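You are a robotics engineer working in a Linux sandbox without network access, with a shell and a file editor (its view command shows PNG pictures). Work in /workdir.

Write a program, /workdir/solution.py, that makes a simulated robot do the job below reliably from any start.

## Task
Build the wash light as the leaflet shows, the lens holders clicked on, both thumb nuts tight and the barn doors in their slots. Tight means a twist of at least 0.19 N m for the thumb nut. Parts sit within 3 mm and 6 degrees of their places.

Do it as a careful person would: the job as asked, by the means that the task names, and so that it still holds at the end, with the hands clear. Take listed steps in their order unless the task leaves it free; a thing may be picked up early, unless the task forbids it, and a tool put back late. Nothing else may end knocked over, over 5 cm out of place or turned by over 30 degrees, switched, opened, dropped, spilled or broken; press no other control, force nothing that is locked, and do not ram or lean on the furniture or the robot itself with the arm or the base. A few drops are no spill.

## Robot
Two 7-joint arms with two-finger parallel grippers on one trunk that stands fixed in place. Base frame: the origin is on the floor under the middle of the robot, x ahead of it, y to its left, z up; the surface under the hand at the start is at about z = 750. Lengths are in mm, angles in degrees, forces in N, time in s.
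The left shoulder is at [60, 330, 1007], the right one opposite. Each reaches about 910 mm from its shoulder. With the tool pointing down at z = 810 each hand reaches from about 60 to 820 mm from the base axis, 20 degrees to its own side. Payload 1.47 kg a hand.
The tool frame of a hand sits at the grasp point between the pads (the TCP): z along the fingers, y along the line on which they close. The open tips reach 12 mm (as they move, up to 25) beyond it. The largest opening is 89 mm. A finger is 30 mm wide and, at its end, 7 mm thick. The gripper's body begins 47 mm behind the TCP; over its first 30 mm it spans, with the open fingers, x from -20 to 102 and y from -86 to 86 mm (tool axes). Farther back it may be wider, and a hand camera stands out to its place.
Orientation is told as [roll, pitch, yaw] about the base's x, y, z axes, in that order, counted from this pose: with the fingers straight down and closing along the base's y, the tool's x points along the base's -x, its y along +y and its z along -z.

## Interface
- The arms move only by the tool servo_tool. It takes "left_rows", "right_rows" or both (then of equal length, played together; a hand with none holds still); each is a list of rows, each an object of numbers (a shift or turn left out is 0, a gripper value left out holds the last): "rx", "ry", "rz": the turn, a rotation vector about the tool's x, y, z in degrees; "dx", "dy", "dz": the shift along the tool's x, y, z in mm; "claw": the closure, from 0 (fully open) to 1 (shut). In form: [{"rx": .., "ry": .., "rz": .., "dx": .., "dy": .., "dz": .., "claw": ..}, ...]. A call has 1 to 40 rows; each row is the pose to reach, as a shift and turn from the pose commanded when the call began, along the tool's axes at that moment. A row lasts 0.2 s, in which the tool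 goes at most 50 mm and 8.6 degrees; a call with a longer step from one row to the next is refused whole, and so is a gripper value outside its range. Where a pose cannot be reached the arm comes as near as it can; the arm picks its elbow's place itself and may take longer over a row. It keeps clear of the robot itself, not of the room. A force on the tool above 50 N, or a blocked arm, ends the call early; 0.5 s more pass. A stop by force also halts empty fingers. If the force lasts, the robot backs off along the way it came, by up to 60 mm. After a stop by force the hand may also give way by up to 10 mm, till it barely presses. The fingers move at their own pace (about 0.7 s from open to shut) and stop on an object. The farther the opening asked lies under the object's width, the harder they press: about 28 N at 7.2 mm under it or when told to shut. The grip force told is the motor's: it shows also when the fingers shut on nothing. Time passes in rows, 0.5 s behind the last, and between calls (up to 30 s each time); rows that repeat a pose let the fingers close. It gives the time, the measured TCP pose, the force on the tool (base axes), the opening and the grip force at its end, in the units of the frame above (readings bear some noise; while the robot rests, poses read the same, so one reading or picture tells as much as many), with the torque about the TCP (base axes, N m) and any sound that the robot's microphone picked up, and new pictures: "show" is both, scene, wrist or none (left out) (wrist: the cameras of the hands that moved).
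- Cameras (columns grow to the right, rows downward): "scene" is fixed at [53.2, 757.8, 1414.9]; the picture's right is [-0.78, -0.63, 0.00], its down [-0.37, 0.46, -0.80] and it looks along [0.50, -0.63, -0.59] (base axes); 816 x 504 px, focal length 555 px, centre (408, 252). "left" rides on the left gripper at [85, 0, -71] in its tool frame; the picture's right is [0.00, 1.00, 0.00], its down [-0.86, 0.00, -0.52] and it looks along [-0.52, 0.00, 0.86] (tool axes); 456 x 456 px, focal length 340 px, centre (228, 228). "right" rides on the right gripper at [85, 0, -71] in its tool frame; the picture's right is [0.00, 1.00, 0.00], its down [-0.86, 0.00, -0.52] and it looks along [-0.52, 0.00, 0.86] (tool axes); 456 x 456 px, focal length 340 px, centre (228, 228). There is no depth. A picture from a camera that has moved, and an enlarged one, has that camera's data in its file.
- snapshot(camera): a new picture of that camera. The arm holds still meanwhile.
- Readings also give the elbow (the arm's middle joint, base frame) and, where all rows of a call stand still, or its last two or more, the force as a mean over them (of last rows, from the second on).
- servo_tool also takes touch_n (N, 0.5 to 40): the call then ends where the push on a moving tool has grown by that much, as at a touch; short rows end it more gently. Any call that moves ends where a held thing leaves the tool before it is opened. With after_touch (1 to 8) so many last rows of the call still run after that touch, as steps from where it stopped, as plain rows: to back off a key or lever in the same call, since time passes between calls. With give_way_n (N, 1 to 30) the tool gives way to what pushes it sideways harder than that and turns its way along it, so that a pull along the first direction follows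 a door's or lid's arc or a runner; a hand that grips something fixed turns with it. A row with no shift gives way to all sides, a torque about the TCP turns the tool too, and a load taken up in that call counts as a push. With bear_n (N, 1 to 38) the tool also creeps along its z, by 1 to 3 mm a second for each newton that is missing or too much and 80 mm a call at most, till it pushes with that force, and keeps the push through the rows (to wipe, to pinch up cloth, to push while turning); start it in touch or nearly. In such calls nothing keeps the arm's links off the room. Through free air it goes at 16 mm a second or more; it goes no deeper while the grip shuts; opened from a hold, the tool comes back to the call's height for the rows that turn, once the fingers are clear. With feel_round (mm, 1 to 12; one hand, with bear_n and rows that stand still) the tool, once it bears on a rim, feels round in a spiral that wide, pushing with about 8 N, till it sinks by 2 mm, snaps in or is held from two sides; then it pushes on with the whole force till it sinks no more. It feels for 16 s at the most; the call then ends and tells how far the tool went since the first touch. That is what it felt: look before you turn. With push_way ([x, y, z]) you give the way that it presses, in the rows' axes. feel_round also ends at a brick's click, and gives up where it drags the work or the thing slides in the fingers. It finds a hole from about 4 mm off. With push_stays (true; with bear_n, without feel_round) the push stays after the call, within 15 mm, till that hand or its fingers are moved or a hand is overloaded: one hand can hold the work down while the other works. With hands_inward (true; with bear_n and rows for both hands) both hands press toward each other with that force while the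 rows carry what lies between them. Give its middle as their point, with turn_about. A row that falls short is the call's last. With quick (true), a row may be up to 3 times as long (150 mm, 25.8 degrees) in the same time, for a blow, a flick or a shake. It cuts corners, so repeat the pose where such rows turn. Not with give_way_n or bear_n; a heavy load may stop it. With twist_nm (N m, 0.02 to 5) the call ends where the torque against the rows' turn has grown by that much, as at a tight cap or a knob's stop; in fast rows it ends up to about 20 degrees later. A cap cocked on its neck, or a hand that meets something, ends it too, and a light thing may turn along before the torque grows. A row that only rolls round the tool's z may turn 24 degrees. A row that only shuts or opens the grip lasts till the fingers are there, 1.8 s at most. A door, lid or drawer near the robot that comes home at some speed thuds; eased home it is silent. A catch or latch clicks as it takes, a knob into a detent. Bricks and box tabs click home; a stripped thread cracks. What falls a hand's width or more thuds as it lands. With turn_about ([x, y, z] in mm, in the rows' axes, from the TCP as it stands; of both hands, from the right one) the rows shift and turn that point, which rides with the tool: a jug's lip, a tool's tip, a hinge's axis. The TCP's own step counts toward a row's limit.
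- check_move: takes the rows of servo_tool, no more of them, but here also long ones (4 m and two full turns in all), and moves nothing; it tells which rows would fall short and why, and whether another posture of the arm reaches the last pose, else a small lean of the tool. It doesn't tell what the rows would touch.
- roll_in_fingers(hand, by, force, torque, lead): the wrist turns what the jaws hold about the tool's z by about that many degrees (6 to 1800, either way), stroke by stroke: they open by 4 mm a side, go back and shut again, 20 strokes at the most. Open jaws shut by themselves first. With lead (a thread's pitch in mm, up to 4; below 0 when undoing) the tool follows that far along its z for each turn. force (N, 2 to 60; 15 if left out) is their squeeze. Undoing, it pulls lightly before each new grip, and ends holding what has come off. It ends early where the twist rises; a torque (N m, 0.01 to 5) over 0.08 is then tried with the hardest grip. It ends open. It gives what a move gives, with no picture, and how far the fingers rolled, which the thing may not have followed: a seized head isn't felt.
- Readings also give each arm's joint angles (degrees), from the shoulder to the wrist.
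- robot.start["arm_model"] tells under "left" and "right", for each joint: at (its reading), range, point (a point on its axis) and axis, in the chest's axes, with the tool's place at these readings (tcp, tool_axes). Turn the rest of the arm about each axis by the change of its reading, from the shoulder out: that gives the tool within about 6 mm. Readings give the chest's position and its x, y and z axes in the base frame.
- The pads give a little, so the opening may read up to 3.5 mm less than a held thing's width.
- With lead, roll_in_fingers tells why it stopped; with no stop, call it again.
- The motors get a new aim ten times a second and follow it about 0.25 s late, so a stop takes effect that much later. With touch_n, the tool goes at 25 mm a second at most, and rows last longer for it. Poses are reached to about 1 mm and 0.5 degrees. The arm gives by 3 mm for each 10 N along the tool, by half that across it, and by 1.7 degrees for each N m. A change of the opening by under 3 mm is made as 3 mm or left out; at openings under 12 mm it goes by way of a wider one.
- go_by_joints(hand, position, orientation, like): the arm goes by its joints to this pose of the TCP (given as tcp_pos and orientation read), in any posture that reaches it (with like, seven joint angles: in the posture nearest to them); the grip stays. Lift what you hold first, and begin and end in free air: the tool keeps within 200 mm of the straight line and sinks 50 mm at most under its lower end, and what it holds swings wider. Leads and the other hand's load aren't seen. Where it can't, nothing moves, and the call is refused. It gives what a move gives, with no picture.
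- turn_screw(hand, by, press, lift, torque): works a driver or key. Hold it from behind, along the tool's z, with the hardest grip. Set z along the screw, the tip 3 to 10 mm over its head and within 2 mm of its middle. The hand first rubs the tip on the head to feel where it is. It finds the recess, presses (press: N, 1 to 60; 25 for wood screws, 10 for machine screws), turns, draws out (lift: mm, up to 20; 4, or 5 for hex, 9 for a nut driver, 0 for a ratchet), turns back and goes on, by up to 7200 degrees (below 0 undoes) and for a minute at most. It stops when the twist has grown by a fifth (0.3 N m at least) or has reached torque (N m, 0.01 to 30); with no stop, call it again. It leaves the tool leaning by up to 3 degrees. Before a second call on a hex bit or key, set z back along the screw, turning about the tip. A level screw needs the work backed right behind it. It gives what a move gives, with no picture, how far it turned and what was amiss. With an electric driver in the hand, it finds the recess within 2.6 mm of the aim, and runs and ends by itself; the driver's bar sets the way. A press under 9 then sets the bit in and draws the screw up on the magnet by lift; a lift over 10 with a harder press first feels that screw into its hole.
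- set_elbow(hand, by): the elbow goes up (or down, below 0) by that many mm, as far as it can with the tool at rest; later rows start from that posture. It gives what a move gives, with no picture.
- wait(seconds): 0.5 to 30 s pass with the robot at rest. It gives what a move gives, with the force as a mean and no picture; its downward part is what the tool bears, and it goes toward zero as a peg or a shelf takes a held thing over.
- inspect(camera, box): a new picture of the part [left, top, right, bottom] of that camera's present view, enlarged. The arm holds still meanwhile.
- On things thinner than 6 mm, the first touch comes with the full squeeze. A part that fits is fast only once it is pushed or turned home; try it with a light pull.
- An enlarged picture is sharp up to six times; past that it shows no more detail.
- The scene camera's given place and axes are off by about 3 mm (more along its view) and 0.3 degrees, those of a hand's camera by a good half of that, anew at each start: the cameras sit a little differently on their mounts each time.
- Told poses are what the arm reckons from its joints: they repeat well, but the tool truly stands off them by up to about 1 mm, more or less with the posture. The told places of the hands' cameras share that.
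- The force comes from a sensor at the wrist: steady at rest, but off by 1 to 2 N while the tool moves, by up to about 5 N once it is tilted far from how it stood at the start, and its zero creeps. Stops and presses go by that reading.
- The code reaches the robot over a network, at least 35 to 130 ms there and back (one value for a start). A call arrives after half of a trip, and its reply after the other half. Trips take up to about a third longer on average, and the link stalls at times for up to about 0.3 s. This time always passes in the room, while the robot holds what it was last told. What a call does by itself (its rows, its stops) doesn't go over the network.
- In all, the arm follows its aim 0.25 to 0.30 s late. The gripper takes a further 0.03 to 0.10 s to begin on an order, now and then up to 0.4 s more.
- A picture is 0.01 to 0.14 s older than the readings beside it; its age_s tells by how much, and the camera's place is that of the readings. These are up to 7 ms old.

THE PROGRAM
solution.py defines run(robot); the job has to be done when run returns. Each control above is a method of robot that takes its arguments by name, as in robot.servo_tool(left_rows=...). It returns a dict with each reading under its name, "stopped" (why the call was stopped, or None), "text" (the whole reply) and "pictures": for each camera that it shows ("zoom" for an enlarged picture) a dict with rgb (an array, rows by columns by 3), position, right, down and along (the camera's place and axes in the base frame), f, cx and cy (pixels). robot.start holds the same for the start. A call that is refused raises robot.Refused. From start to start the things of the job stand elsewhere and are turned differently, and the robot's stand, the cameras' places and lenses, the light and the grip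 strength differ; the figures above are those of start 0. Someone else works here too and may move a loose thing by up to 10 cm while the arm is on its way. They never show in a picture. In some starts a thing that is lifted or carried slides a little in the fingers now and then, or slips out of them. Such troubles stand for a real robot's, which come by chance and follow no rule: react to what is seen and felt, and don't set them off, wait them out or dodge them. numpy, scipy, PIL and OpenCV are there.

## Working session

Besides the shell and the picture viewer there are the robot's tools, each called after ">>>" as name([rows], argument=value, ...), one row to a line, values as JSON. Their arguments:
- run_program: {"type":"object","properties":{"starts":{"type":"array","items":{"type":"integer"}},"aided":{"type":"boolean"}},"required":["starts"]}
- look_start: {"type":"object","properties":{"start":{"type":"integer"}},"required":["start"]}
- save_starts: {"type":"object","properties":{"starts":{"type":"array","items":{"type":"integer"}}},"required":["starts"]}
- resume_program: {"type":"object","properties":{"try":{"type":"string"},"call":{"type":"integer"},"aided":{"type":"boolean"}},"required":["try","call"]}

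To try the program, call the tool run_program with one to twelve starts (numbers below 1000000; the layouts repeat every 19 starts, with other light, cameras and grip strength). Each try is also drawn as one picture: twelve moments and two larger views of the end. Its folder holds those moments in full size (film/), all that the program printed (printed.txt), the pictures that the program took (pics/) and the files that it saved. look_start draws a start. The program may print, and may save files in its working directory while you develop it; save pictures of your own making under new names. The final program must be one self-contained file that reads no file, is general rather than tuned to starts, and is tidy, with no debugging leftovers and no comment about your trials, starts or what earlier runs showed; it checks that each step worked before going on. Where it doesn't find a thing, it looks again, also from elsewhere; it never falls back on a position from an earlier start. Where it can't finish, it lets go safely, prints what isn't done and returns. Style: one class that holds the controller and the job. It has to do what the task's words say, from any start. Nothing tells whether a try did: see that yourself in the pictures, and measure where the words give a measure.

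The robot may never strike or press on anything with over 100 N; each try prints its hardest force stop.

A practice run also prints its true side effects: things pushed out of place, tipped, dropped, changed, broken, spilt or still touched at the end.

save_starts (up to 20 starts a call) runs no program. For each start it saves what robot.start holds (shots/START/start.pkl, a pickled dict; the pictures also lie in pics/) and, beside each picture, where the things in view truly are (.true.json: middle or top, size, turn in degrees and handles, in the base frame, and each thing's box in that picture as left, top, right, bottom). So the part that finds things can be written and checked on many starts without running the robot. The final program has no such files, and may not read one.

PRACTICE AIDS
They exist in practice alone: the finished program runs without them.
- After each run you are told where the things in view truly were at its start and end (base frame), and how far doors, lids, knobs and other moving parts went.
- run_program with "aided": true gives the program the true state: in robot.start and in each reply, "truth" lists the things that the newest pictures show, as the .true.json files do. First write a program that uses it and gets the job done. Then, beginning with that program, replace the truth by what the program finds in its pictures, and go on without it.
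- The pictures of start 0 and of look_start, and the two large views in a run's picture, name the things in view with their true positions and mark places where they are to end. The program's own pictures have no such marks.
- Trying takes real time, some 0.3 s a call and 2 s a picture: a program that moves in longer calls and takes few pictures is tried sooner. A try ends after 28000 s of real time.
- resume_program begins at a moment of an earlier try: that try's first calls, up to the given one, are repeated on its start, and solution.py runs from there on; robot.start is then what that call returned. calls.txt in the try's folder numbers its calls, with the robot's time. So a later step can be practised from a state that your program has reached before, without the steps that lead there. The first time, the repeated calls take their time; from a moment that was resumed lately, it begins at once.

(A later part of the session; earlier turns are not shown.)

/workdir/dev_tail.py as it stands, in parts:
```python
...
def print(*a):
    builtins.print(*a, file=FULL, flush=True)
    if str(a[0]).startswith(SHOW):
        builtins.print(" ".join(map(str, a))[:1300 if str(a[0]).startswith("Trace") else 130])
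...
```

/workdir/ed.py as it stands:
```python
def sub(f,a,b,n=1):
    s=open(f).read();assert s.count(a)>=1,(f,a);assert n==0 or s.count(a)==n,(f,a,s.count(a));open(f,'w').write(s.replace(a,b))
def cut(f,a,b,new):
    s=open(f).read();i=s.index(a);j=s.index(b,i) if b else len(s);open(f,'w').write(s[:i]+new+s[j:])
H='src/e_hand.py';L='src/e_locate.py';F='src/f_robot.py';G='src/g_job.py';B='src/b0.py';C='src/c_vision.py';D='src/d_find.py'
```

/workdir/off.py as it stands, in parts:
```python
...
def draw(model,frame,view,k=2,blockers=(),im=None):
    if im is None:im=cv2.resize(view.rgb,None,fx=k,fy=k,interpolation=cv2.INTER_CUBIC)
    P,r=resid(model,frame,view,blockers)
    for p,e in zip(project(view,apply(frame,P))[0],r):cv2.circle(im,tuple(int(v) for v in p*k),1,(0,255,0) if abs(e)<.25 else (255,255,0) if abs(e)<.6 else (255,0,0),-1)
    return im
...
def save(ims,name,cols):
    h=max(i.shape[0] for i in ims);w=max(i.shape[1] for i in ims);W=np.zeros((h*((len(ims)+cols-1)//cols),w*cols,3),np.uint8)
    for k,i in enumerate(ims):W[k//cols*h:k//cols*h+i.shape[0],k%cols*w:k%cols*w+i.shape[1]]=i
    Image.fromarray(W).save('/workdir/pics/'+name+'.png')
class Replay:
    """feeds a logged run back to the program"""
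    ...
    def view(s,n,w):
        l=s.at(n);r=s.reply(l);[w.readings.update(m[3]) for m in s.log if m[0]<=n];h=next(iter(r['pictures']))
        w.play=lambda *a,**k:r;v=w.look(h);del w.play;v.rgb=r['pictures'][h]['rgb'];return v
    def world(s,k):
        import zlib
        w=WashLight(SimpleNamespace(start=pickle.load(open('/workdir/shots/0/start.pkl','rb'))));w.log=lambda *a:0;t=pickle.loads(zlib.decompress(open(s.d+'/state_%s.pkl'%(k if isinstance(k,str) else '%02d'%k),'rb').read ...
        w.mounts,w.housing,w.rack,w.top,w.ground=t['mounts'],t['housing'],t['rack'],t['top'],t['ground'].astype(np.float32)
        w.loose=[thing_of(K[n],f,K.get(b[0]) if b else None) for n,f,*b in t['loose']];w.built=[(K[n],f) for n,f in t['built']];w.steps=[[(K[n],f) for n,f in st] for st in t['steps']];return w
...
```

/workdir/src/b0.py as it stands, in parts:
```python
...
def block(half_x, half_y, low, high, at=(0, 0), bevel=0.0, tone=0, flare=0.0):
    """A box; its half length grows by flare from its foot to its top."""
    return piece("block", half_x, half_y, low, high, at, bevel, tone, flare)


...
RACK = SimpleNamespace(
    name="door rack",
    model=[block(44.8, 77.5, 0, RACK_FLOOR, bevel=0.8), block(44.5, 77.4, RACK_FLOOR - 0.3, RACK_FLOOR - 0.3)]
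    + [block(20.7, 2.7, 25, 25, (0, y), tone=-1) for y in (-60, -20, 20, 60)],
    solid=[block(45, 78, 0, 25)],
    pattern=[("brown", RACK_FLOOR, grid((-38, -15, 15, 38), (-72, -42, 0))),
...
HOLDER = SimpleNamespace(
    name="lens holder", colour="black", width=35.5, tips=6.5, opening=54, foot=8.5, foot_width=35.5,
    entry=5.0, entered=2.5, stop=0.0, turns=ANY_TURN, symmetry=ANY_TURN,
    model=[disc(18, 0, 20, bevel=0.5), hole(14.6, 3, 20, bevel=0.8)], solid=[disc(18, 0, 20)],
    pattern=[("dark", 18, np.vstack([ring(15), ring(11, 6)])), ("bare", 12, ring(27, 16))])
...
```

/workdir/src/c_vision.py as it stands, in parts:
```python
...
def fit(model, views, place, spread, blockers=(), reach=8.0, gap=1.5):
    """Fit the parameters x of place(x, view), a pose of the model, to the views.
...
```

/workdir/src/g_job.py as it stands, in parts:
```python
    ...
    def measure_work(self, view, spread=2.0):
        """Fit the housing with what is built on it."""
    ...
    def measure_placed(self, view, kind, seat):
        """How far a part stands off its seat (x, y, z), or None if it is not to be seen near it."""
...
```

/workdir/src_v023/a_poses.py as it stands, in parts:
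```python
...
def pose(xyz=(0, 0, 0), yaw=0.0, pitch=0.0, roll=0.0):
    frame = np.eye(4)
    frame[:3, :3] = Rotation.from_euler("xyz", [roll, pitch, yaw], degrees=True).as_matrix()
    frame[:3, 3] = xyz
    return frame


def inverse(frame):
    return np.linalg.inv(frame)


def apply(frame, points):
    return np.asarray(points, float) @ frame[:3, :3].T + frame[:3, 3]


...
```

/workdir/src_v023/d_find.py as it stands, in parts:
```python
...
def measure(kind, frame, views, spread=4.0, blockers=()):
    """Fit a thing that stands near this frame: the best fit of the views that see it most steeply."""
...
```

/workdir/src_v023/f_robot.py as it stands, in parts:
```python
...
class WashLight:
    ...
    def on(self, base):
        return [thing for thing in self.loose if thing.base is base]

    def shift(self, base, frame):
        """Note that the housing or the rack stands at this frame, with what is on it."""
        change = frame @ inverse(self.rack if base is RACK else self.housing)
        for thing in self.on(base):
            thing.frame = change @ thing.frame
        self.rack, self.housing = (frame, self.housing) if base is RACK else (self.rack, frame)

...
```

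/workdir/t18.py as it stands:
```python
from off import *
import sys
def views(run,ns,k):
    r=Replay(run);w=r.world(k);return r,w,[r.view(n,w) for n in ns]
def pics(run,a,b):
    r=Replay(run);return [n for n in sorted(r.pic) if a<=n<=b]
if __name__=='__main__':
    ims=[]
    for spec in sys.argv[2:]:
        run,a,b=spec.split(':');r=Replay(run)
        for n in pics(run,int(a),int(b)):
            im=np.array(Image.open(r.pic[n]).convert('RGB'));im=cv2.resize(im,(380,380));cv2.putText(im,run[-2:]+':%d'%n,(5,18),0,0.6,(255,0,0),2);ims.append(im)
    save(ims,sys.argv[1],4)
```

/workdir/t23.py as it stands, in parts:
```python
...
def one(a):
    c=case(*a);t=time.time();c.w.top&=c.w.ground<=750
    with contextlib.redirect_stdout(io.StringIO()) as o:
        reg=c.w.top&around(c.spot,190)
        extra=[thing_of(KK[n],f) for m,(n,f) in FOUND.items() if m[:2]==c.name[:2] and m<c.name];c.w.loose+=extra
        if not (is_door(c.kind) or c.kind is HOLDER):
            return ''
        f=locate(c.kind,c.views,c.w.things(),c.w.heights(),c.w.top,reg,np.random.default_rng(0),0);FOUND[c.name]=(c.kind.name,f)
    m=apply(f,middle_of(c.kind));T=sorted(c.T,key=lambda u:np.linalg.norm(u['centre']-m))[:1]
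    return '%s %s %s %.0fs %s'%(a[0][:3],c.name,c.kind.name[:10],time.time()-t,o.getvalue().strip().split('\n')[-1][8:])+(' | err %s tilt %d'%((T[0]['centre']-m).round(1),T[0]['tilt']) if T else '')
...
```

>>> run_program(starts=[49,43,41,38,44,45,46,47], aided=true)

```text
start 49: the program ran to its end; ended at 1101 s after 366 calls; force stops 0; side effects: none; picture: runs/024_start49/film.png
truly, at the start (base frame, mm): wash light housing middle [632.0, -5.0, 800.0], turned -178.0 degrees; frosted lens middle [470.0, -357.0, 758.0], turned 148.0 degrees; frosted lens middle [578.0, -153.0, 758.0], turned 113.0 degrees; frosted lens middle [380.0, -313.0, 758.0], turned 69.0 degrees; frosted lens middle [440.0, -212.0, 758.0], turned 91.0 degrees; front cover middle [735.0, 399.0, 774.0], turned -17.0 degrees; cover spacer middle [444.0, 77.0, 765.0], turned 64.0 degrees; cover spacer middle [556.0, 213.0, 765.0], turned 158.0 degrees; long barn door middle [687.0, -237.0, 800.0], turned -86.0 degrees; long barn door middle [647.0, -241.0, 800.0], turned -86.0 degrees; short barn door middle [606.0, -244.0, 800.0], turned -86.0 degrees; short barn door middle [566.0, -247.0, 800.0], turned -86.0 degrees; lens holder middle [459.0, 318.0, 760.0], turned 6.0 degrees; lens holder middle [401.0, 159.0, 760.0], turned 35.0 degrees; lens holder middle [503.0, 409.0, 760.0], turned 179.0 degrees; lens holder middle [500.0, 112.0, 760.0], turned 1.0 degrees
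truly, at the end (base frame, mm): wash light housing middle [608.0, 12.0, 800.0], turned -174.0 degrees; frosted lens middle [575.0, 48.0, 827.0], turned 66.0 degrees; frosted lens middle [581.0, -9.0, 827.0], turned 75.0 degrees; frosted lens middle [639.0, -3.0, 827.0], turned 75.0 degrees; frosted lens middle [632.0, 55.0, 827.0], turned 98.0 degrees; front cover middle [606.0, 23.0, 829.0], turned 6.0 degrees; long barn door middle [612.0, -37.0, 875.0], turned 6.0 degrees; long barn door middle [600.0, 81.0, 875.0], turned -173.0 degrees; short barn door middle [520.0, 14.0, 875.0], turned -84.0 degrees; short barn door middle [693.0, 33.0, 875.0], turned -84.0 degrees; thumb nut middle [666.0, 29.0, 849.0], turned -132.0 degrees; thumb nut middle [547.0, 16.0, 849.0], turned -84.0 degrees
Trying again: it is not where it was.
  search lens holder [503. 409. 760.]
  noted lens holder [553. 342. 760.] tilt 1
  TRUE held frosted lens [ 31.  -27.9  47.5] tilt 0 0
The wash light is built.

start 43: the program ran to its end; ended at 1082 s after 348 calls; force stops 0; side effects: none; picture: runs/024_start43/film.png
truly, at the start (base frame, mm): wash light housing middle [673.0, -137.0, 800.0], turned -15.0 degrees; frosted lens middle [570.0, -285.0, 758.0], turned 35.0 degrees; frosted lens middle [447.0, -242.0, 758.0], turned 32.0 degrees; frosted lens middle [530.0, 96.0, 758.0], turned 158.0 degrees; frosted lens middle [493.0, -407.0, 758.0], turned 93.0 degrees; front cover middle [734.0, 256.0, 774.0], turned -88.0 degrees; cover spacer middle [483.0, 146.0, 765.0], turned -129.0 degrees; cover spacer middle [530.0, -4.0, 765.0], turned -138.0 degrees; long barn door middle [787.0, -371.0, 800.0], turned -117.0 degrees; long barn door middle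 [752.0, -353.0, 800.0], turned -117.0 degrees; short barn door middle [715.0, -334.0, 800.0], turned -117.0 degrees; short barn door middle [679.0, -316.0, 800.0], turned -117.0 degrees; lens holder middle [544.0, 207.0, 760.0], turned -59.0 degrees; lens holder middle [475.0, -117.0, 760.0], turned 52.0 degrees; lens holder middle [770.0, 53.0, 760.0], turned 155.0 degrees; lens holder middle [624.0, 10.0, 760.0], turned -37.0 degrees
truly, at the end (base frame, mm): wash light housing middle [673.0, -138.0, 800.0], turned -15.0 degrees; frosted lens middle [635.0, -169.0, 827.0], turned 128.0 degrees; frosted lens middle [649.0, -113.0, 827.0], turned 121.0 degrees; frosted lens middle [706.0, -128.0, 827.0], turned -8.0 degrees; frosted lens middle [691.0, -183.0, 827.0], turned 153.0 degrees; front cover middle [670.0, -148.0, 829.0], turned 164.0 degrees; long barn door middle [655.0, -204.0, 875.0], turned 164.0 degrees; long barn door middle [686.0, -93.0, 875.0], turned 165.0 degrees; short barn door middle [585.0, -124.0, 875.0], turned 74.0 degrees; short barn door middle [753.0, -171.0, 875.0], turned -106.0 degrees; thumb nut middle [728.0, -164.0, 849.0], turned -77.0 degrees; thumb nut middle [612.0, -133.0, 849.0], turned 10.0 degrees
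  TRUE held cover spacer [-0.2 -0.3 54.4] tilt 0 0
  TRUE held cover spacer [-8.5  2.6 52.6] tilt 0 0
The wash light is built.

start 41: the program ran to its end; ended at 1218 s after 400 calls; force stops 0; side effects: none; picture: runs/024_start41/film.png
truly, at the start (base frame, mm): wash light housing middle [561.0, 84.0, 800.0], turned -93.0 degrees; frosted lens middle [494.0, -88.0, 758.0], turned 164.0 degrees; frosted lens middle [350.0, -127.0, 758.0], turned 79.0 degrees; frosted lens middle [599.0, -97.0, 758.0], turned -132.0 degrees; frosted lens middle [728.0, -32.0, 758.0], turned -175.0 degrees; front cover middle [661.0, 417.0, 774.0], turned -115.0 degrees; cover spacer middle [450.0, 38.0, 765.0], turned 162.0 degrees; cover spacer middle [489.0, 353.0, 765.0], turned 174.0 degrees; long barn door middle [643.0, -249.0, 800.0], turned -110.0 degrees; long barn door middle [606.0, -235.0, 800.0], turned -110.0 degrees; short barn door middle [567.0, -221.0, 800.0], turned -110.0 degrees; short barn door middle [529.0, -208.0, 800.0], turned -110.0 degrees; lens holder middle [549.0, 251.0, 760.0], turned -156.0 degrees; lens holder middle [470.0, 269.0, 760.0], turned -11.0 degrees; lens holder middle [686.0, 123.0, 760.0], turned -133.0 degrees; lens holder middle [687.0, 188.0, 760.0], turned 152.0 degrees
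truly, at the end (base frame, mm): wash light housing middle [559.0, 84.0, 800.0], turned -94.0 degrees; frosted lens middle [517.0, 58.0, 827.0], turned 84.0 degrees; frosted lens middle [522.0, 115.0, 827.0], turned 119.0 degrees; frosted lens middle [575.0, 54.0, 827.0], turned -85.0 degrees; front cover middle [548.0, 84.0, 829.0], turned 85.0 degrees; long barn door middle [606.0, 79.0, 875.0], turned -95.0 degrees; long barn door middle [490.0, 88.0, 875.0], turned -95.0 degrees; short barn door middle [541.0, -3.0, 875.0], turned 175.0 degrees; short barn door middle [555.0, 167.0, 875.0], turned 175.0 degrees; thumb nut middle [544.0, 25.0, 849.0], turned 76.0 degrees
  TRUE held lens holder [ 1.7  0.1 -1.6] tilt 0 0
Trying again: it is not where it was.
  search lens [ 351. -127.  758.]
  noted lens [377. -78. 759.] tilt 1
  TRUE held cover spacer [ 0.1 -0.2 53.4] tilt 0 0
  TRUE held cover spacer [ 0.6 -0.4 53.2] tilt 0 0
   [328] servo_tool stopped=stopped in row 4 (right hand): the held thing left the tool; the commanded pose is now the measured on
Trying again: it slipped out of the fingers.
  search long barn door [ 605. -235.  886.]
  noted long barn door [ 606. -236.  800.] tilt 4
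take up long barn door ('right', 'top', 19.0, 2, 18, 'slant', 4)
  shown [ 0.86  2.19 -1.75  0.05 -0.22] 0.85 234
  TRUE held long barn door [-0.9 -0.1  2.1] tilt 0 0
The wash light is built.

start 38: the program ran to its end; ended at 1093 s after 368 calls; force stops 0; side effects: none; picture: runs/024_start38/film.png
truly, at the start (base frame, mm): wash light housing middle [483.0, 92.0, 800.0], turned -85.0 degrees; frosted lens middle [355.0, 81.0, 758.0], turned -22.0 degrees; frosted lens middle [397.0, -218.0, 758.0], turned 162.0 degrees; frosted lens middle [670.0, 53.0, 758.0], turned 176.0 degrees; frosted lens middle [454.0, -59.0, 758.0], turned -159.0 degrees; front cover middle [601.0, 320.0, 774.0], turned 94.0 degrees; cover spacer middle [429.0, -125.0, 765.0], turned -96.0 degrees; cover spacer middle [376.0, -158.0, 765.0], turned -136.0 degrees; long barn door middle [685.0, -186.0, 800.0], turned -68.0 degrees; long barn door middle [648.0, -202.0, 800.0], turned -68.0 degrees; short barn door middle [610.0, -217.0, 800.0], turned -68.0 degrees; short barn door middle [573.0, -232.0, 800.0], turned -68.0 degrees; lens holder middle [719.0, 335.0, 760.0], turned -72.0 degrees; lens holder middle [498.0, 466.0, 760.0], turned -122.0 degrees; lens holder middle [394.0, 269.0, 760.0], turned 105.0 degrees; lens holder middle [383.0, 430.0, 760.0], turned -67.0 degrees
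truly, at the end (base frame, mm): frosted lens middle [499.0, 122.0, 827.0], turned 58.0 degrees; frosted lens middle [504.0, 65.0, 827.0], turned 32.0 degrees; frosted lens middle [447.0, 60.0, 827.0], turned -59.0 degrees; frosted lens middle [441.0, 118.0, 827.0], turned -138.0 degrees; front cover middle [473.0, 91.0, 829.0], turned 94.0 degrees; thumb nut middle [468.0, 151.0, 849.0], turned -80.0 degrees
Trying again: it is not where it was.
  search lens holder [383. 430. 760.]
  noted lens holder [412. 388. 760.] tilt 0
  TRUE held frosted lens [ 0.3 -0.  -1.6] tilt 3 0
Trying again: the rack is not where it was.
  search door rack [ 628. -210.  750.]
The wash light is built.

start 44: the program ran to its end; ended at 1062 s after 342 calls; force stops 0; side effects: none; picture: runs/024_start44/film.png
truly, at the start (base frame, mm): wash light housing middle [638.0, 39.0, 800.0], turned 60.0 degrees; frosted lens middle [456.0, 59.0, 758.0], turned -66.0 degrees; frosted lens middle [437.0, -47.0, 758.0], turned -169.0 degrees; frosted lens middle [525.0, 270.0, 758.0], turned -135.0 degrees; frosted lens middle [386.0, -163.0, 758.0], turned -13.0 degrees; front cover middle [778.0, 404.0, 774.0], turned 78.0 degrees; cover spacer middle [474.0, 400.0, 765.0], turned -179.0 degrees; cover spacer middle [577.0, 271.0, 765.0], turned -84.0 degrees; long barn door middle [633.0, -195.0, 800.0], turned -62.0 degrees; long barn door middle [598.0, -214.0, 800.0], turned -62.0 degrees; short barn door middle [562.0, -234.0, 800.0], turned -62.0 degrees; short barn door middle [527.0, -253.0, 800.0], turned -62.0 degrees; lens holder middle [637.0, 211.0, 760.0], turned 56.0 degrees; lens holder middle [378.0, 53.0, 760.0], turned 111.0 degrees; lens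 holder middle [726.0, 239.0, 760.0], turned 60.0 degrees; lens holder middle [376.0, 274.0, 760.0], turned -38.0 degrees
truly, at the end (base frame, mm): wash light housing middle [637.0, 40.0, 800.0], turned 61.0 degrees; frosted lens middle [687.0, 45.0, 827.0], turned -95.0 degrees; frosted lens middle [608.0, 23.0, 827.0], turned 102.0 degrees; frosted lens middle [636.0, 73.0, 827.0], turned 136.0 degrees; frosted lens middle [658.0, -5.0, 827.0], turned 138.0 degrees; front cover middle [647.0, 34.0, 829.0], turned 61.0 degrees; long barn door middle [597.0, 62.0, 875.0], turned 60.0 degrees; long barn door middle [698.0, 6.0, 875.0], turned -119.0 degrees; short barn door middle [606.0, -41.0, 875.0], turned 151.0 degrees; short barn door middle [689.0, 109.0, 875.0], turned -29.0 degrees; thumb nut middle [618.0, -18.0, 849.0], turned -88.0 degrees; thumb nut middle [676.0, 87.0, 849.0], turned -63.0 degrees
  TRUE held cover spacer [ 0.4 -1.7 53.5] tilt 0 0
  TRUE held cover spacer [-1.4  0.5 53.3] tilt 0 0
The wash light is built.

start 45: the program ran to its end; ended at 1182 s after 384 calls; force stops 0; side effects: none; picture: runs/024_start45/film.png
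truly, at the start (base frame, mm): wash light housing middle [575.0, 154.0, 800.0], turned -178.0 degrees; frosted lens middle [350.0, 170.0, 758.0], turned -95.0 degrees; frosted lens middle [347.0, -200.0, 758.0], turned -120.0 degrees; frosted lens middle [425.0, -66.0, 758.0], turned -36.0 degrees; frosted lens middle [466.0, -250.0, 758.0], turned -55.0 degrees; front cover middle [515.0, 490.0, 774.0], turned -114.0 degrees; cover spacer middle [352.0, 440.0, 765.0], turned -107.0 degrees; cover spacer middle [378.0, 61.0, 765.0], turned -140.0 degrees; long barn door middle [653.0, -134.0, 800.0], turned -73.0 degrees; long barn door middle [614.0, -146.0, 800.0], turned -73.0 degrees; short barn door middle [575.0, -158.0, 800.0], turned -73.0 degrees; short barn door middle [537.0, -169.0, 800.0], turned -73.0 degrees; lens holder middle [340.0, 382.0, 760.0], turned 33.0 degrees; lens holder middle [589.0, 323.0, 760.0], turned -90.0 degrees; lens holder middle [394.0, 255.0, 760.0], turned 159.0 degrees; lens holder middle [424.0, 182.0, 760.0], turned -60.0 degrees
truly, at the end (base frame, mm): wash light housing middle [575.0, 154.0, 800.0], turned -179.0 degrees; frosted lens middle [603.0, 194.0, 827.0], turned -94.0 degrees; frosted lens middle [604.0, 136.0, 827.0], turned 31.0 degrees; frosted lens middle [545.0, 193.0, 827.0], turned -80.0 degrees; frosted lens middle [546.0, 135.0, 827.0], turned 142.0 degrees; front cover middle [575.0, 165.0, 829.0], turned -179.0 degrees; long barn door middle [576.0, 105.0, 875.0], turned -179.0 degrees; long barn door middle [575.0, 223.0, 875.0], turned 0.0 degrees; short barn door middle [487.0, 164.0, 875.0], turned 91.0 degrees; short barn door middle [662.0, 165.0, 875.0], turned -89.0 degrees; thumb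 nut middle [514.0, 163.0, 849.0], turned 31.0 degrees
Trying again: it is not where it was.
  search lens holder [589. 323. 760.]
  noted lens holder [675. 280. 760.] tilt 0
  TRUE held frosted lens [ 1.   0.1 -0.4] tilt 3 0
  TRUE held cover spacer [-0.7 -0.9 53.8] tilt 0 0
  TRUE held cover spacer [ 0.7 -0.6 52.9] tilt 0 0
Trying again: the rack is not where it was.
  search door rack [ 593. -153.  750.]
The wash light is built.

start 46: the program ran to its end; ended at 1071 s after 346 calls; force stops 0; side effects: none; picture: runs/024_start46/film.png
truly, at the start (base frame, mm): wash light housing middle [565.0, -62.0, 800.0], turned 90.0 degrees; frosted lens middle [442.0, -364.0, 758.0], turned -148.0 degrees; frosted lens middle [459.0, -206.0, 758.0], turned -101.0 degrees; frosted lens middle [309.0, 110.0, 758.0], turned -156.0 degrees; frosted lens middle [372.0, -121.0, 758.0], turned 176.0 degrees; front cover middle [592.0, 280.0, 774.0], turned 104.0 degrees; cover spacer middle [328.0, -28.0, 765.0], turned -44.0 degrees; cover spacer middle [409.0, -52.0, 765.0], turned -5.0 degrees; long barn door middle [639.0, -291.0, 800.0], turned -89.0 degrees; long barn door middle [599.0, -292.0, 800.0], turned -89.0 degrees; short barn door middle [557.0, -292.0, 800.0], turned -89.0 degrees; short barn door middle [517.0, -293.0, 800.0], turned -89.0 degrees; lens holder middle [269.0, 242.0, 760.0], turned -45.0 degrees; lens holder middle [439.0, 273.0, 760.0], turned -90.0 degrees; lens holder middle [563.0, 98.0, 760.0], turned -70.0 degrees; lens holder middle [425.0, 147.0, 760.0], turned 28.0 degrees
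truly, at the end (base frame, mm): wash light housing middle [564.0, -62.0, 800.0], turned 90.0 degrees; frosted lens middle [546.0, -33.0, 827.0], turned -133.0 degrees; frosted lens middle [604.0, -33.0, 827.0], turned 34.0 degrees; frosted lens middle [604.0, -91.0, 827.0], turned -157.0 degrees; frosted lens middle [546.0, -90.0, 827.0], turned 85.0 degrees; front cover middle [575.0, -62.0, 829.0], turned 89.0 degrees; long barn door middle [633.0, -62.0, 875.0], turned 89.0 degrees; short barn door middle [577.0, 25.0, 875.0], turned 179.0 degrees
  TRUE held cover spacer [ 0.4  0.2 53.4] tilt 0 0
  TRUE held cover spacer [ 0.3  0.8 53.4] tilt 0 0
The wash light is built.

start 47: the program ran to its end; ended at 1066 s after 359 calls; force stops 0; side effects: none; picture: runs/024_start47/film.png
truly, at the start (base frame, mm): wash light housing middle [504.0, 18.0, 800.0], turned -86.0 degrees; frosted lens middle [627.0, -13.0, 758.0], turned -157.0 degrees; frosted lens middle [379.0, -261.0, 758.0], turned -79.0 degrees; frosted lens middle [436.0, -337.0, 758.0], turned -134.0 degrees; frosted lens middle [529.0, -167.0, 758.0], turned 67.0 degrees; front cover middle [622.0, 318.0, 774.0], turned -69.0 degrees; cover spacer middle [513.0, -224.0, 765.0], turned -146.0 degrees; cover spacer middle [386.0, 181.0, 765.0], turned -116.0 degrees; long barn door middle [697.0, -317.0, 800.0], turned -94.0 degrees; long barn door middle [658.0, -315.0, 800.0], turned -94.0 degrees; short barn door middle [616.0, -312.0, 800.0], turned -94.0 degrees; short barn door middle [576.0, -309.0, 800.0], turned -94.0 degrees; lens holder middle [345.0, 239.0, 760.0], turned -172.0 degrees; lens holder middle [457.0, 198.0, 760.0], turned 139.0 degrees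; lens holder middle [649.0, 72.0, 760.0], turned -165.0 degrees; lens holder middle [348.0, 51.0, 760.0], turned -81.0 degrees
truly, at the end (base frame, mm): wash light housing middle [504.0, 18.0, 800.0], turned -86.0 degrees; frosted lens middle [467.0, -14.0, 827.0], turned -153.0 degrees; frosted lens middle [520.0, 48.0, 827.0], turned -104.0 degrees; frosted lens middle [463.0, 44.0, 827.0], turned 154.0 degrees; frosted lens middle [524.0, -9.0, 827.0], turned -139.0 degrees; front cover middle [493.0, 16.0, 829.0], turned -86.0 degrees; long barn door middle [436.0, 13.0, 875.0], turned 93.0 degrees; short barn door middle [499.0, -69.0, 875.0], turned -176.0 degrees; thumb nut middle [497.0, -43.0, 849.0], turned -112.0 degrees; thumb nut middle [489.0, 77.0, 849.0], turned -66.0 degrees
Trying again: it is not where it was.
  search lens holder [649.  73. 760.]
  noted lens holder [669. 133. 760.] tilt 1
  TRUE held cover spacer [-0.5 -0.7 54.3] tilt 0 0
  TRUE held cover spacer [ 0.2  0.  54.1] tilt 0 0
The wash light is built.
```

View /workdir/runs/024_start38/film.png

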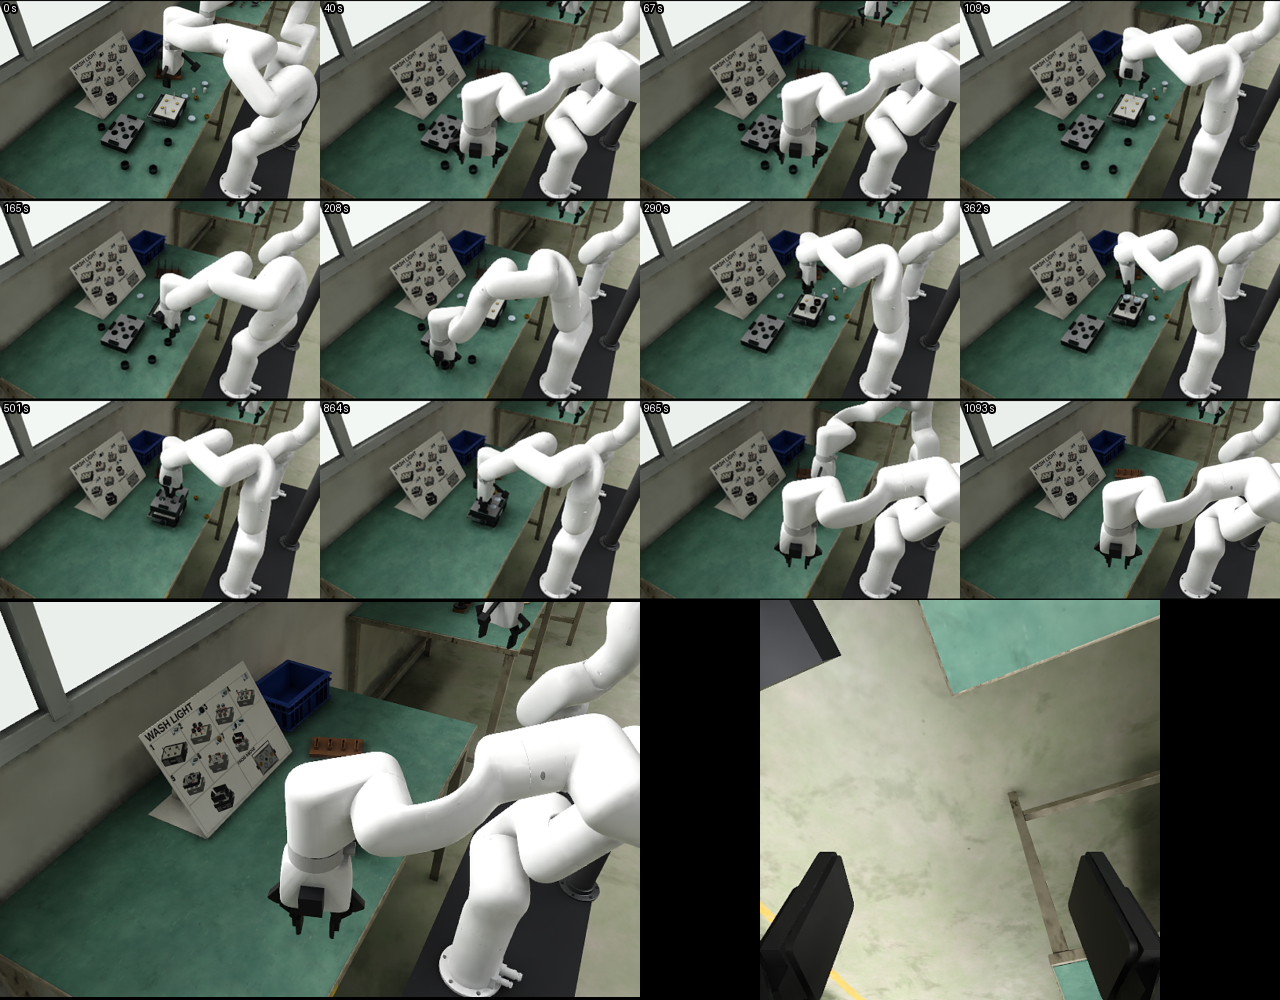

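```bash
cd /workdir; for r in 38 45; do grep -n -B4 -A7 "rack is not" runs/024_start$r/full.txt | cut -c1-160; done; python3 - <<'E'
import glob,re,collections,numpy as np
S=collections.defaultdict(list)
for f in sorted(glob.glob('/workdir/runs/024*/full.txt')):
    kind=None
    for l in open(f):
        m=re.match(r'\d+ (lens holder|lens|spacer|cover|thumb nut|short barn door|long barn door) ',l)
        if m:kind=m.group(1)
        m=re.match(r'  (held|placed|spot|rack|work|cover) \[(.*?)\] (\S+) (\d+)',l)
        if m:S[m.group(1),kind].append((float(m.group(3)),int(m.group(4)),*map(float,m.group(2).split()[:3])))
for k,v in sorted(S.items(),key=str):
    a=np.array(v);print(k,len(v),'supp',np.sort(a[:,0])[:3],'cnt',np.sort(a[:,1])[:2],'xy',np.sort(np.hypot(a[:,2],a[:,3]))[-3:].round(1),'z',(a[:,4].min(),a[:,4].max()) if a.shape[1]>4 else '')
E
```

```text
164-mark 13 call 290 t 903.6
165-13 long barn door right [ 648. -202.] 0
166-  rack [-1.  -0.5 -1.1 -0.2] 0.85 330
167-  rack [-0.4  0.7 -0.2  0. ] 0.54 132
168:Trying again: the rack is not where it was.
169-mark 13 call 296 t 923.0
170-  search door rack [ 628. -210.  750.]
171-13 long barn door right [ 647. -202.] 0
172-  rack [ 0.   0.1 -0.9 -0. ] 0.86 333
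173-  rack [ 1.   0.5 -0.7 -0.2] 0.79 193
174-  [306] grip [646.9, -202.2, 832.8] F [0.4, -0.3, -0.2] w 2.1 j [12 33  0 93  0 54 80] 
175-  work [-0.01 -0.5  -0.28  0.01] 0.79 514 [0.04 0.03 0.09 0.04]
166-mark 13 call 304 t 975.1
167-13 long barn door left [ 613. -148.] 16
168-  rack [-0.8  0.7 -0.1  0.1] 0.75 201
169-  rack [-1.7 -0.8 -0.5 -0.4] 0.53 146
170:Trying again: the rack is not where it was.
171-mark 13 call 309 t 987.0
172-  search door rack [ 593. -153.  750.]
173-13 long barn door left [ 613. -145.] 16
174-  rack [ 0.2 -1.3  0.2 -0.1] 0.79 219
175-  rack [-1.3 -0.3 -0.6  0.1] 0.62 171
176-  [324] grip [611.7, -141.7, 834.0] F [-1.0, 0.9, 0.9] w 2.1 j [ 23  52  24  70 -13  48 -30] 
177-  work [ 0.14  0.13 -0.56 -0.  ] 0.9 522 [0.04 0.05 0.09 0.04]
('cover', 'cover') 8 supp [0.85 0.85 0.87] cnt [539. 546.] xy [0.7 0.9 2.2] z (np.float64(-0.43), np.float64(0.23))
('held', 'cover') 8 supp [0.87 0.89 0.89] cnt [546. 561.] xy [0.1 0.1 0.3] z (np.float64(-0.21), np.float64(0.1))
('held', 'lens holder') 32 supp [0.81 0.85 0.89] cnt [103. 109.] xy [0.4 0.5 0.5] z (np.float64(-0.42), np.float64(0.8))
('held', 'lens') 32 supp [0.61 0.67 0.73] cnt [62. 67.] xy [0.3 0.3 0.3] z (np.float64(-0.98), np.float64(1.09))
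('held', 'spacer') 16 supp [0.83 0.85 0.85] cnt [34. 35.] xy [0.2 0.3 0.3] z (np.float64(-0.94), np.float64(-0.23))
('held', 'thumb nut') 16 supp [0.69 0.78 0.8 ] cnt [61. 69.] xy [0.3 0.3 0.3] z (np.float64(-0.0), np.float64(0.58))
('placed', 'cover') 8 supp [0.85 0.85 0.87] cnt [540. 546.] xy [0. 0. 0.] z (np.float64(-0.01), np.float64(0.01))
('placed', 'lens holder') 32 supp [0.75 0.75 0.79] cnt [86. 94.] xy [1.6 2.2 2.4] z (np.float64(-2.37), np.float64(-0.03))
('placed', 'lens') 32 supp [0.68 0.68 0.72] cnt [58. 58.] xy [0.8 0.8 1. ] z (np.float64(-0.68), np.float64(1.29))
('placed', 'long barn door') 16 supp [0.67 0.71 0.73] cnt [137. 139.] xy [1.5 1.6 1.6] z (np.float64(-0.64), np.float64(3.61))
('placed', 'short barn door') 16 supp [0.84 0.88 0.89] cnt [123. 124.] xy [0.6 0.8 1.3] z (np.float64(0.45), np.float64(4.03))
('placed', 'spacer') 16 supp [0.64 0.67 0.68] cnt [23. 24.] xy [0.7 0.8 0.9] z (np.float64(-1.25), np.float64(0.78))
('placed', 'thumb nut') 48 supp [0.72 0.74 0.8 ] cnt [60. 60.] xy [1.4 1.5 1.5] z (np.float64(-2.0), np.float64(5.84))
('rack', 'long barn door') 36 supp [0.53 0.54 0.62] cnt [132. 146.] xy [2.  2.2 3.5] z (np.float64(-1.2), np.float64(0.5))
('rack', 'short barn door') 32 supp [0.75 0.77 0.8 ] cnt [196. 221.] xy [1.2 1.9 2.4] z (np.float64(-0.9), np.float64(0.3))
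('spot', 'cover') 16 supp [0.85 0.88 0.9 ] cnt [417. 427.] xy [0.9 1.4 2.2] z (np.float64(-0.6), np.float64(0.8))
('spot', 'lens holder') 72 supp [0.   0.   0.04] cnt [0. 0.] xy [2.5 5.6 7.7] z 
('spot', 'lens') 66 supp [0.04 0.85 0.86] cnt [ 4. 72.] xy [3.4 4.1 8.3] z 
('spot', 'long barn door') 1 supp [0.72] cnt [282.] xy [0.6] z (np.float64(-0.0), np.float64(-0.0))
('spot', 'spacer') 32 supp [0.9  0.9  0.91] cnt [73. 73.] xy [1.7 2.1 2.5] z 
('spot', 'thumb nut') 32 supp [0.7  0.75 0.77] cnt [64. 64.] xy [2.1 2.1 2.5] z 
('work', 'cover') 8 supp [0.9  0.91 0.92] cnt [372. 396.] xy [1.1 1.4 1.9] z (np.float64(-0.28), np.float64(0.18))
('work', 'lens holder') 32 supp [0.89 0.9  0.91] cnt [175. 176.] xy [0.9 1.2 1.3] z (np.float64(-0.83), np.float64(0.05))
('work', 'lens') 32 supp [0.86 0.86 0.87] cnt [279. 307.] xy [1.5 1.5 1.6] z (np.float64(-0.84), np.float64(0.44))
('work', 'long barn door') 16 supp [0.71 0.79 0.8 ] cnt [341. 393.] xy [0.8 1.  1.1] z (np.float64(-0.82), np.float64(0.39))
('work', 'short barn door') 16 supp [0.74 0.76 0.8 ] cnt [396. 406.] xy [0.8 0.9 1.1] z (np.float64(-0.96), np.float64(0.22))
('work', 'spacer') 16 supp [0.82 0.86 0.87] cnt [242. 245.] xy [1.1 2.  2.1] z (np.float64(-0.82), np.float64(0.16))
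('work', 'thumb nut') 48 supp [0.8  0.8  0.82] cnt [334. 353.] xy [1.3 1.5 1.6] z (np.float64(-0.72), np.float64(0.1))
```

```bash
cd /workdir; cat > t27.py <<'E'
from off import *
from t18 import *
ims=[]
for run,a,b,st in (('024_start38',291,295,'13'),('024_start45',305,308,'13'),('024_start45',320,323,'b309')):
    r,w,vs=views(run,pics(run,a,b),st)
    for v in vs:
        doors=[(t.kind.model,t.frame) for t in w.on(RACK)]
        f=measure(RACK,w.rack,[v],2.,doors);print(f.x,f.support,f.count)
        im=draw(RACK.model,f.frame,v,2,doors);ims.append(np.clip(255*(im/255.)**.7,0,255).astype(np.uint8)[100:800,100:800])
        w.shift(RACK,f.frame)
save(ims[1::2]+ims[:1],'m1',2)
E
python3 t27.py
```

```text
[-1.02 -0.53 -1.13 -0.17] 0.8461538461538461 330
[-0.31  0.49  0.35 -0.01] 0.5245901639344263 128
[-0.82  0.7  -0.14  0.12] 0.7472118959107806 201
[-1.73 -0.77 -0.46 -0.36] 0.5274725274725275 144
[ 2.7   0.28  1.48 -0.  ] 0.6851851851851852 296
[-2.23 -1.37 -0.58 -0.32] 0.5294117647058824 153
```

View /workdir/pics/m1.png

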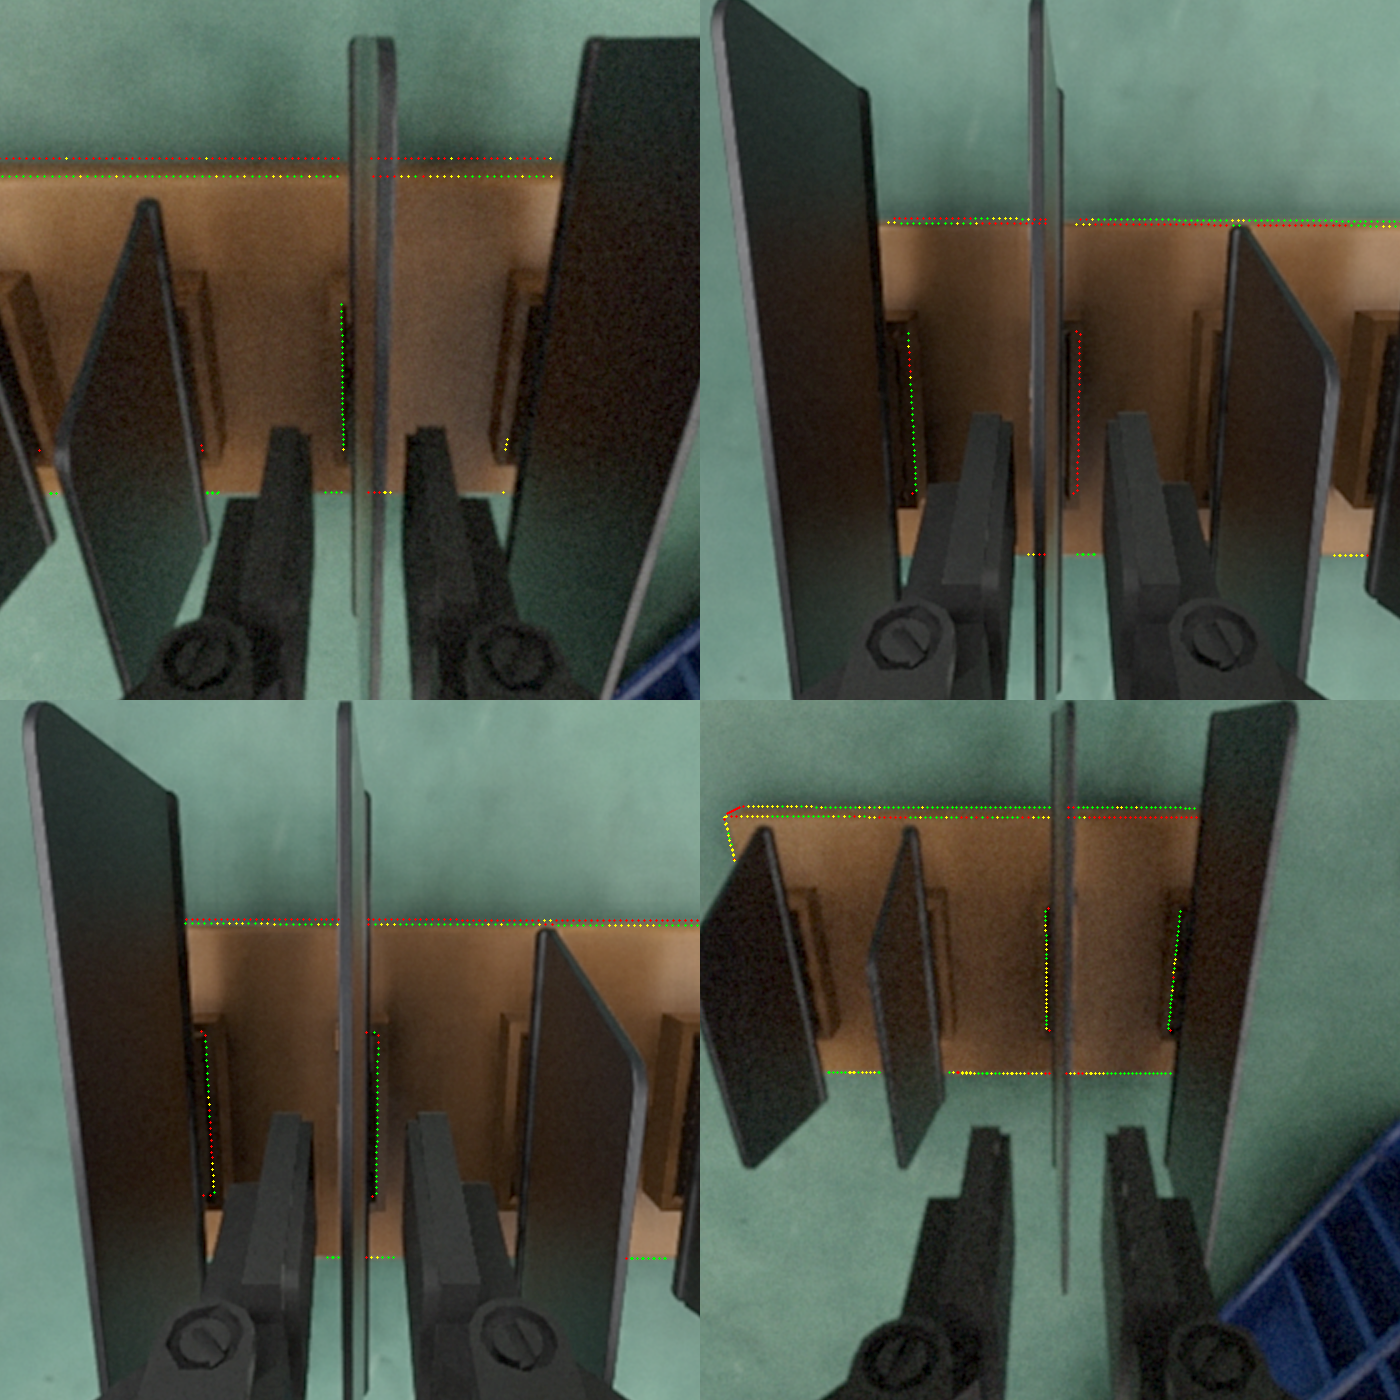

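```bash
cd /workdir; cat > t28.py <<'E'
from off import *
import re,io,contextlib
def dm(hf,ht,top,low):
    return [block(hf,1,17.5,top,tone=-1,flare=ht-hf),block(hf,2.5,low,18.5,bevel=1,tone=-1),block(20,2,0,15,tone=-1)]
C=[]
for d in sorted(glob.glob('runs/024*')):
    run=d[5:];r=Replay(run);txt=open(d+'/full.txt').read()
    marks={int(k):int(n) for k,n in re.findall(r'placed.*\nmark (1[4-6]) call (\d+)',txt)}
    for k,n in marks.items():
        w=r.world(k);kind,seat=w.built.pop();v=r.view(n,w);C.append((run,k,kind,seat,w,v))
        with contextlib.redirect_stdout(io.StringIO()):
            a=w.measure_placed(v,kind,seat);w.measure_work(v,4.);b=w.measure_placed(v,kind,seat)
        frame=w.housing@seat;scr=[(o.model,w.housing@p) for o,p in w.built if o is not HOLDER]
        out=[]
        hf,ht=kind.model[0].a,kind.length
        for top,low,sr,sy in ((71.6,13.3,1.5,.05),(71,12.5,1.5,.05),(71.6,12,1.5,.05),(71.6,13.3,.1,.05),(71.6,13.3,1.5,.4)):
            f=fit(dm(hf,ht,top,low),[v],lambda x,_:frame@pose(x[:3],x[3],0,x[4]),(.8,sy,2.5,.5,sr),scr,reach=9.);out.append('%5.1f %5.1f %.2f'%(f.x[2],f.x[4]*np.sign(apply(inverse(frame),v.camera[:3,3])[1]),f.support))
        print(run[-2:],kind.name[:5],apply(inverse(frame),v.camera[:3,3]).round(),'%.1f %.1f'%(a[2],b[2]),' | '.join(out))
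E
python3 t28.py
```

```text
Traceback (most recent call last):
  File "/workdir/t28.py", line 12, in <module>
    a=w.measure_placed(v,kind,seat);w.measure_work(v,4.);b=w.measure_placed(v,kind,seat)
                                    ~~~~~~~~~~~~~~^^^^^^
  File "<string>", line 1466, in measure_work
off.Setback: the housing is not where it was
```

```bash
cd /workdir; python3 - <<'E'
from ed import *
sub('t28.py',"a=w.measure_placed(v,kind,seat);w.measure_work(v,4.);b=w.measure_placed(v,kind,seat)","""a=w.measure_placed(v,kind,seat)
            try:w.measure_work(v,4.)
            except Setback:sys.stderr.write(o.getvalue())
            b=w.measure_placed(v,kind,seat)""")
sub('t28.py',"io.StringIO()):","io.StringIO()) as o:")
sub('t28.py',"import re,","import sys,re,")
E
python3 t28.py 2>&1
```

```text
  placed [1.16 0.01 2.54 0.13 5.25] 0.67 139 [0.14 0.05 0.25 0.09 0.17]
  work [-0.95  0.31 -0.02 -0.06] 0.55 451 [0.11 0.07 0.14 0.05]
  placed [-0.9   0.01  1.68 -0.14  1.4 ] 0.73 146 [0.17 0.05 0.26 0.08 0.18]
  work [-0.55 -0.26 -0.08 -0.02] 0.57 416 [0.06 0.12 0.15 0.05]
  placed [ 0.45  0.    2.02 -0.16  1.44] 0.8 164 [0.14 0.05 0.26 0.08 0.17]
  work [-0.12  0.76  0.25  0.12] 0.62 503 [0.06 0.12 0.14 0.05]
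  placed [ 0.75 -0.01  1.53  0.06 -3.14] 0.75 148 [0.17 0.05 0.26 0.08 0.17]
  work [-0.16 -0.57  0.3  -0.06] 0.6 438 [0.07 0.12 0.16 0.06]
38 long  [ -29. -109.  206.] 2.5 2.5   2.5  -5.2 0.67 |   3.2  -5.4 0.67 |   3.9  -6.1 0.67 |   0.1  -0.0 0.45 |  -0.8  -4.4 0.80
38 short [   1. -111.  209.] 0.4 1.2   1.2  -2.9 0.87 |   1.3  -2.6 0.84 |   1.0  -2.7 0.79 |  -3.3  -0.0 0.58 |   0.9  -3.1 0.93
38 long  [ -28. -108.  206.] 2.4 2.9   2.9  -0.6 0.86 |   3.7  -0.8 0.84 |   4.7  -1.8 0.80 |   2.2  -0.1 0.85 |  -1.7   0.8 0.97
41 short [  11. -122.  203.] 1.5 1.7   1.7  -5.9 0.93 |   2.1  -5.8 0.91 |   1.7  -5.9 0.75 |  -0.3  -0.0 0.55 |   1.4  -6.0 0.94
41 long  [-27. 105. 203.] 1.7 1.2   1.2  -1.0 0.83 |   2.3  -1.3 0.83 |   3.2  -2.2 0.83 |  -0.0  -0.1 0.94 |  -0.2  -0.7 0.97
41 long  [ -27. -106.  204.] 2.4 3.2   3.2  -3.2 0.82 |   4.0  -3.3 0.82 |  -3.3   1.0 0.67 |  -2.0   0.1 0.60 |  -1.5  -1.9 0.98
43 short [ 16. 129. 206.] 1.0 1.4   1.4  -2.5 0.93 |   2.0  -2.5 0.92 |   2.4  -3.2 0.90 |  -1.3  -0.1 0.63 |   1.4  -2.5 0.93
43 long  [  29. -107.  205.] 0.9 1.0   1.0  -0.9 0.90 |   1.9  -1.0 0.90 |   3.3  -2.3 0.81 |   0.1  -0.2 0.90 |   0.2  -0.9 0.91
43 long  [  28. -106.  205.] 1.7 1.7   1.7  -1.4 0.73 |   2.5  -1.6 0.74 |   3.4  -2.5 0.74 |  -0.1  -0.1 0.84 |  -0.5  -0.8 0.90
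44 long  [-13. 131. 203.] 1.1 0.8   0.8  -2.0 0.86 |   1.6  -2.2 0.86 |   2.4  -3.3 0.86 |  -1.6  -0.0 0.77 |  -1.3  -1.3 0.96
44 short [-26. 105. 204.] 1.0 0.9   0.9  -1.0 0.89 |   1.6  -1.1 0.87 |   2.5  -2.0 0.85 |  -0.4  -0.1 0.87 |   0.6  -0.9 0.89
44 long  [ 29. 107. 203.] -0.6 2.6   2.6  -3.1 0.78 |  -0.1  -0.1 0.69 |   3.5  -2.5 0.70 |   0.3  -0.1 0.74 |  -1.5  -1.9 0.94
45 long  [ -29. -108.  209.] 2.0 2.0   2.0  -1.4 0.80 |   2.8  -1.6 0.80 |   3.7  -2.4 0.79 |   0.2  -0.1 0.83 |  -0.0  -0.9 0.92
45 short [ -0. 111. 209.] 1.5 1.2   1.2  -3.5 0.91 |   1.2  -3.2 0.75 |   0.6  -3.2 0.74 |  -4.5  -0.0 0.56 |   0.8  -4.0 0.95
45 long  [-27. 107. 206.] 1.5 1.5   1.5  -3.1 0.75 |   2.3  -3.3 0.75 |   3.1  -4.1 0.76 |  -3.5  -0.0 0.55 |  -0.6  -2.6 0.89
46 long  [ 25. 106. 207.] 2.9 3.3   3.3  -3.1 0.84 |   4.0  -3.3 0.83 |   4.9  -4.1 0.81 |  -1.8   0.0 0.56 |  -1.1  -2.0 0.96
46 short [ -26. -105.  207.] 0.8 1.8   1.8  -1.2 0.86 |   2.7  -1.4 0.85 |   3.6  -2.3 0.83 |   0.1  -0.1 0.84 |   0.9  -1.0 0.89
46 long  [ 25. 105. 206.] 3.6 4.1   4.1  -7.3 0.82 |   4.7  -7.4 0.81 |   5.4  -8.0 0.77 |   0.5  -0.0 0.46 |  -1.4  -6.1 0.97
47 long  [ -26. -105.  204.] 2.9 2.9   2.9  -2.8 0.83 |   3.7  -2.9 0.83 |   4.5  -3.8 0.81 |  -0.2   0.0 0.69 |  -1.1  -1.7 0.96
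47 long  [ -27. -105.  204.] 2.3 2.3   2.3  -5.2 0.85 |   3.1  -5.3 0.85 |   3.8  -6.0 0.83 |  -6.2  -0.1 0.61 |  -1.3  -4.3 0.97
47 short [ 27. 104. 203.] 0.8 1.7   1.7  -1.2 0.89 |   2.6  -1.4 0.87 |   3.5  -2.3 0.85 |  -0.1  -0.1 0.81 |   0.6  -1.0 0.93
49 short [  20. -119.  206.] 0.6 0.9   0.9   1.9 0.90 |   1.4   2.0 0.93 |   2.1   1.1 0.89 |   2.7   0.1 0.59 |   1.1   1.9 0.89
49 long  [-25. 105. 206.] 0.1 0.8   0.8  -0.3 0.91 |   1.7  -0.5 0.91 |   3.4  -2.0 0.80 |   0.4  -0.1 0.92 |   0.0  -0.5 0.94
49 long  [ -26. -104.  204.] 0.0 0.4   0.4   4.3 0.95 |   1.2   4.2 0.95 |   2.7   2.7 0.83 |   4.0   0.1 0.48 |   0.2   4.3 0.95
```

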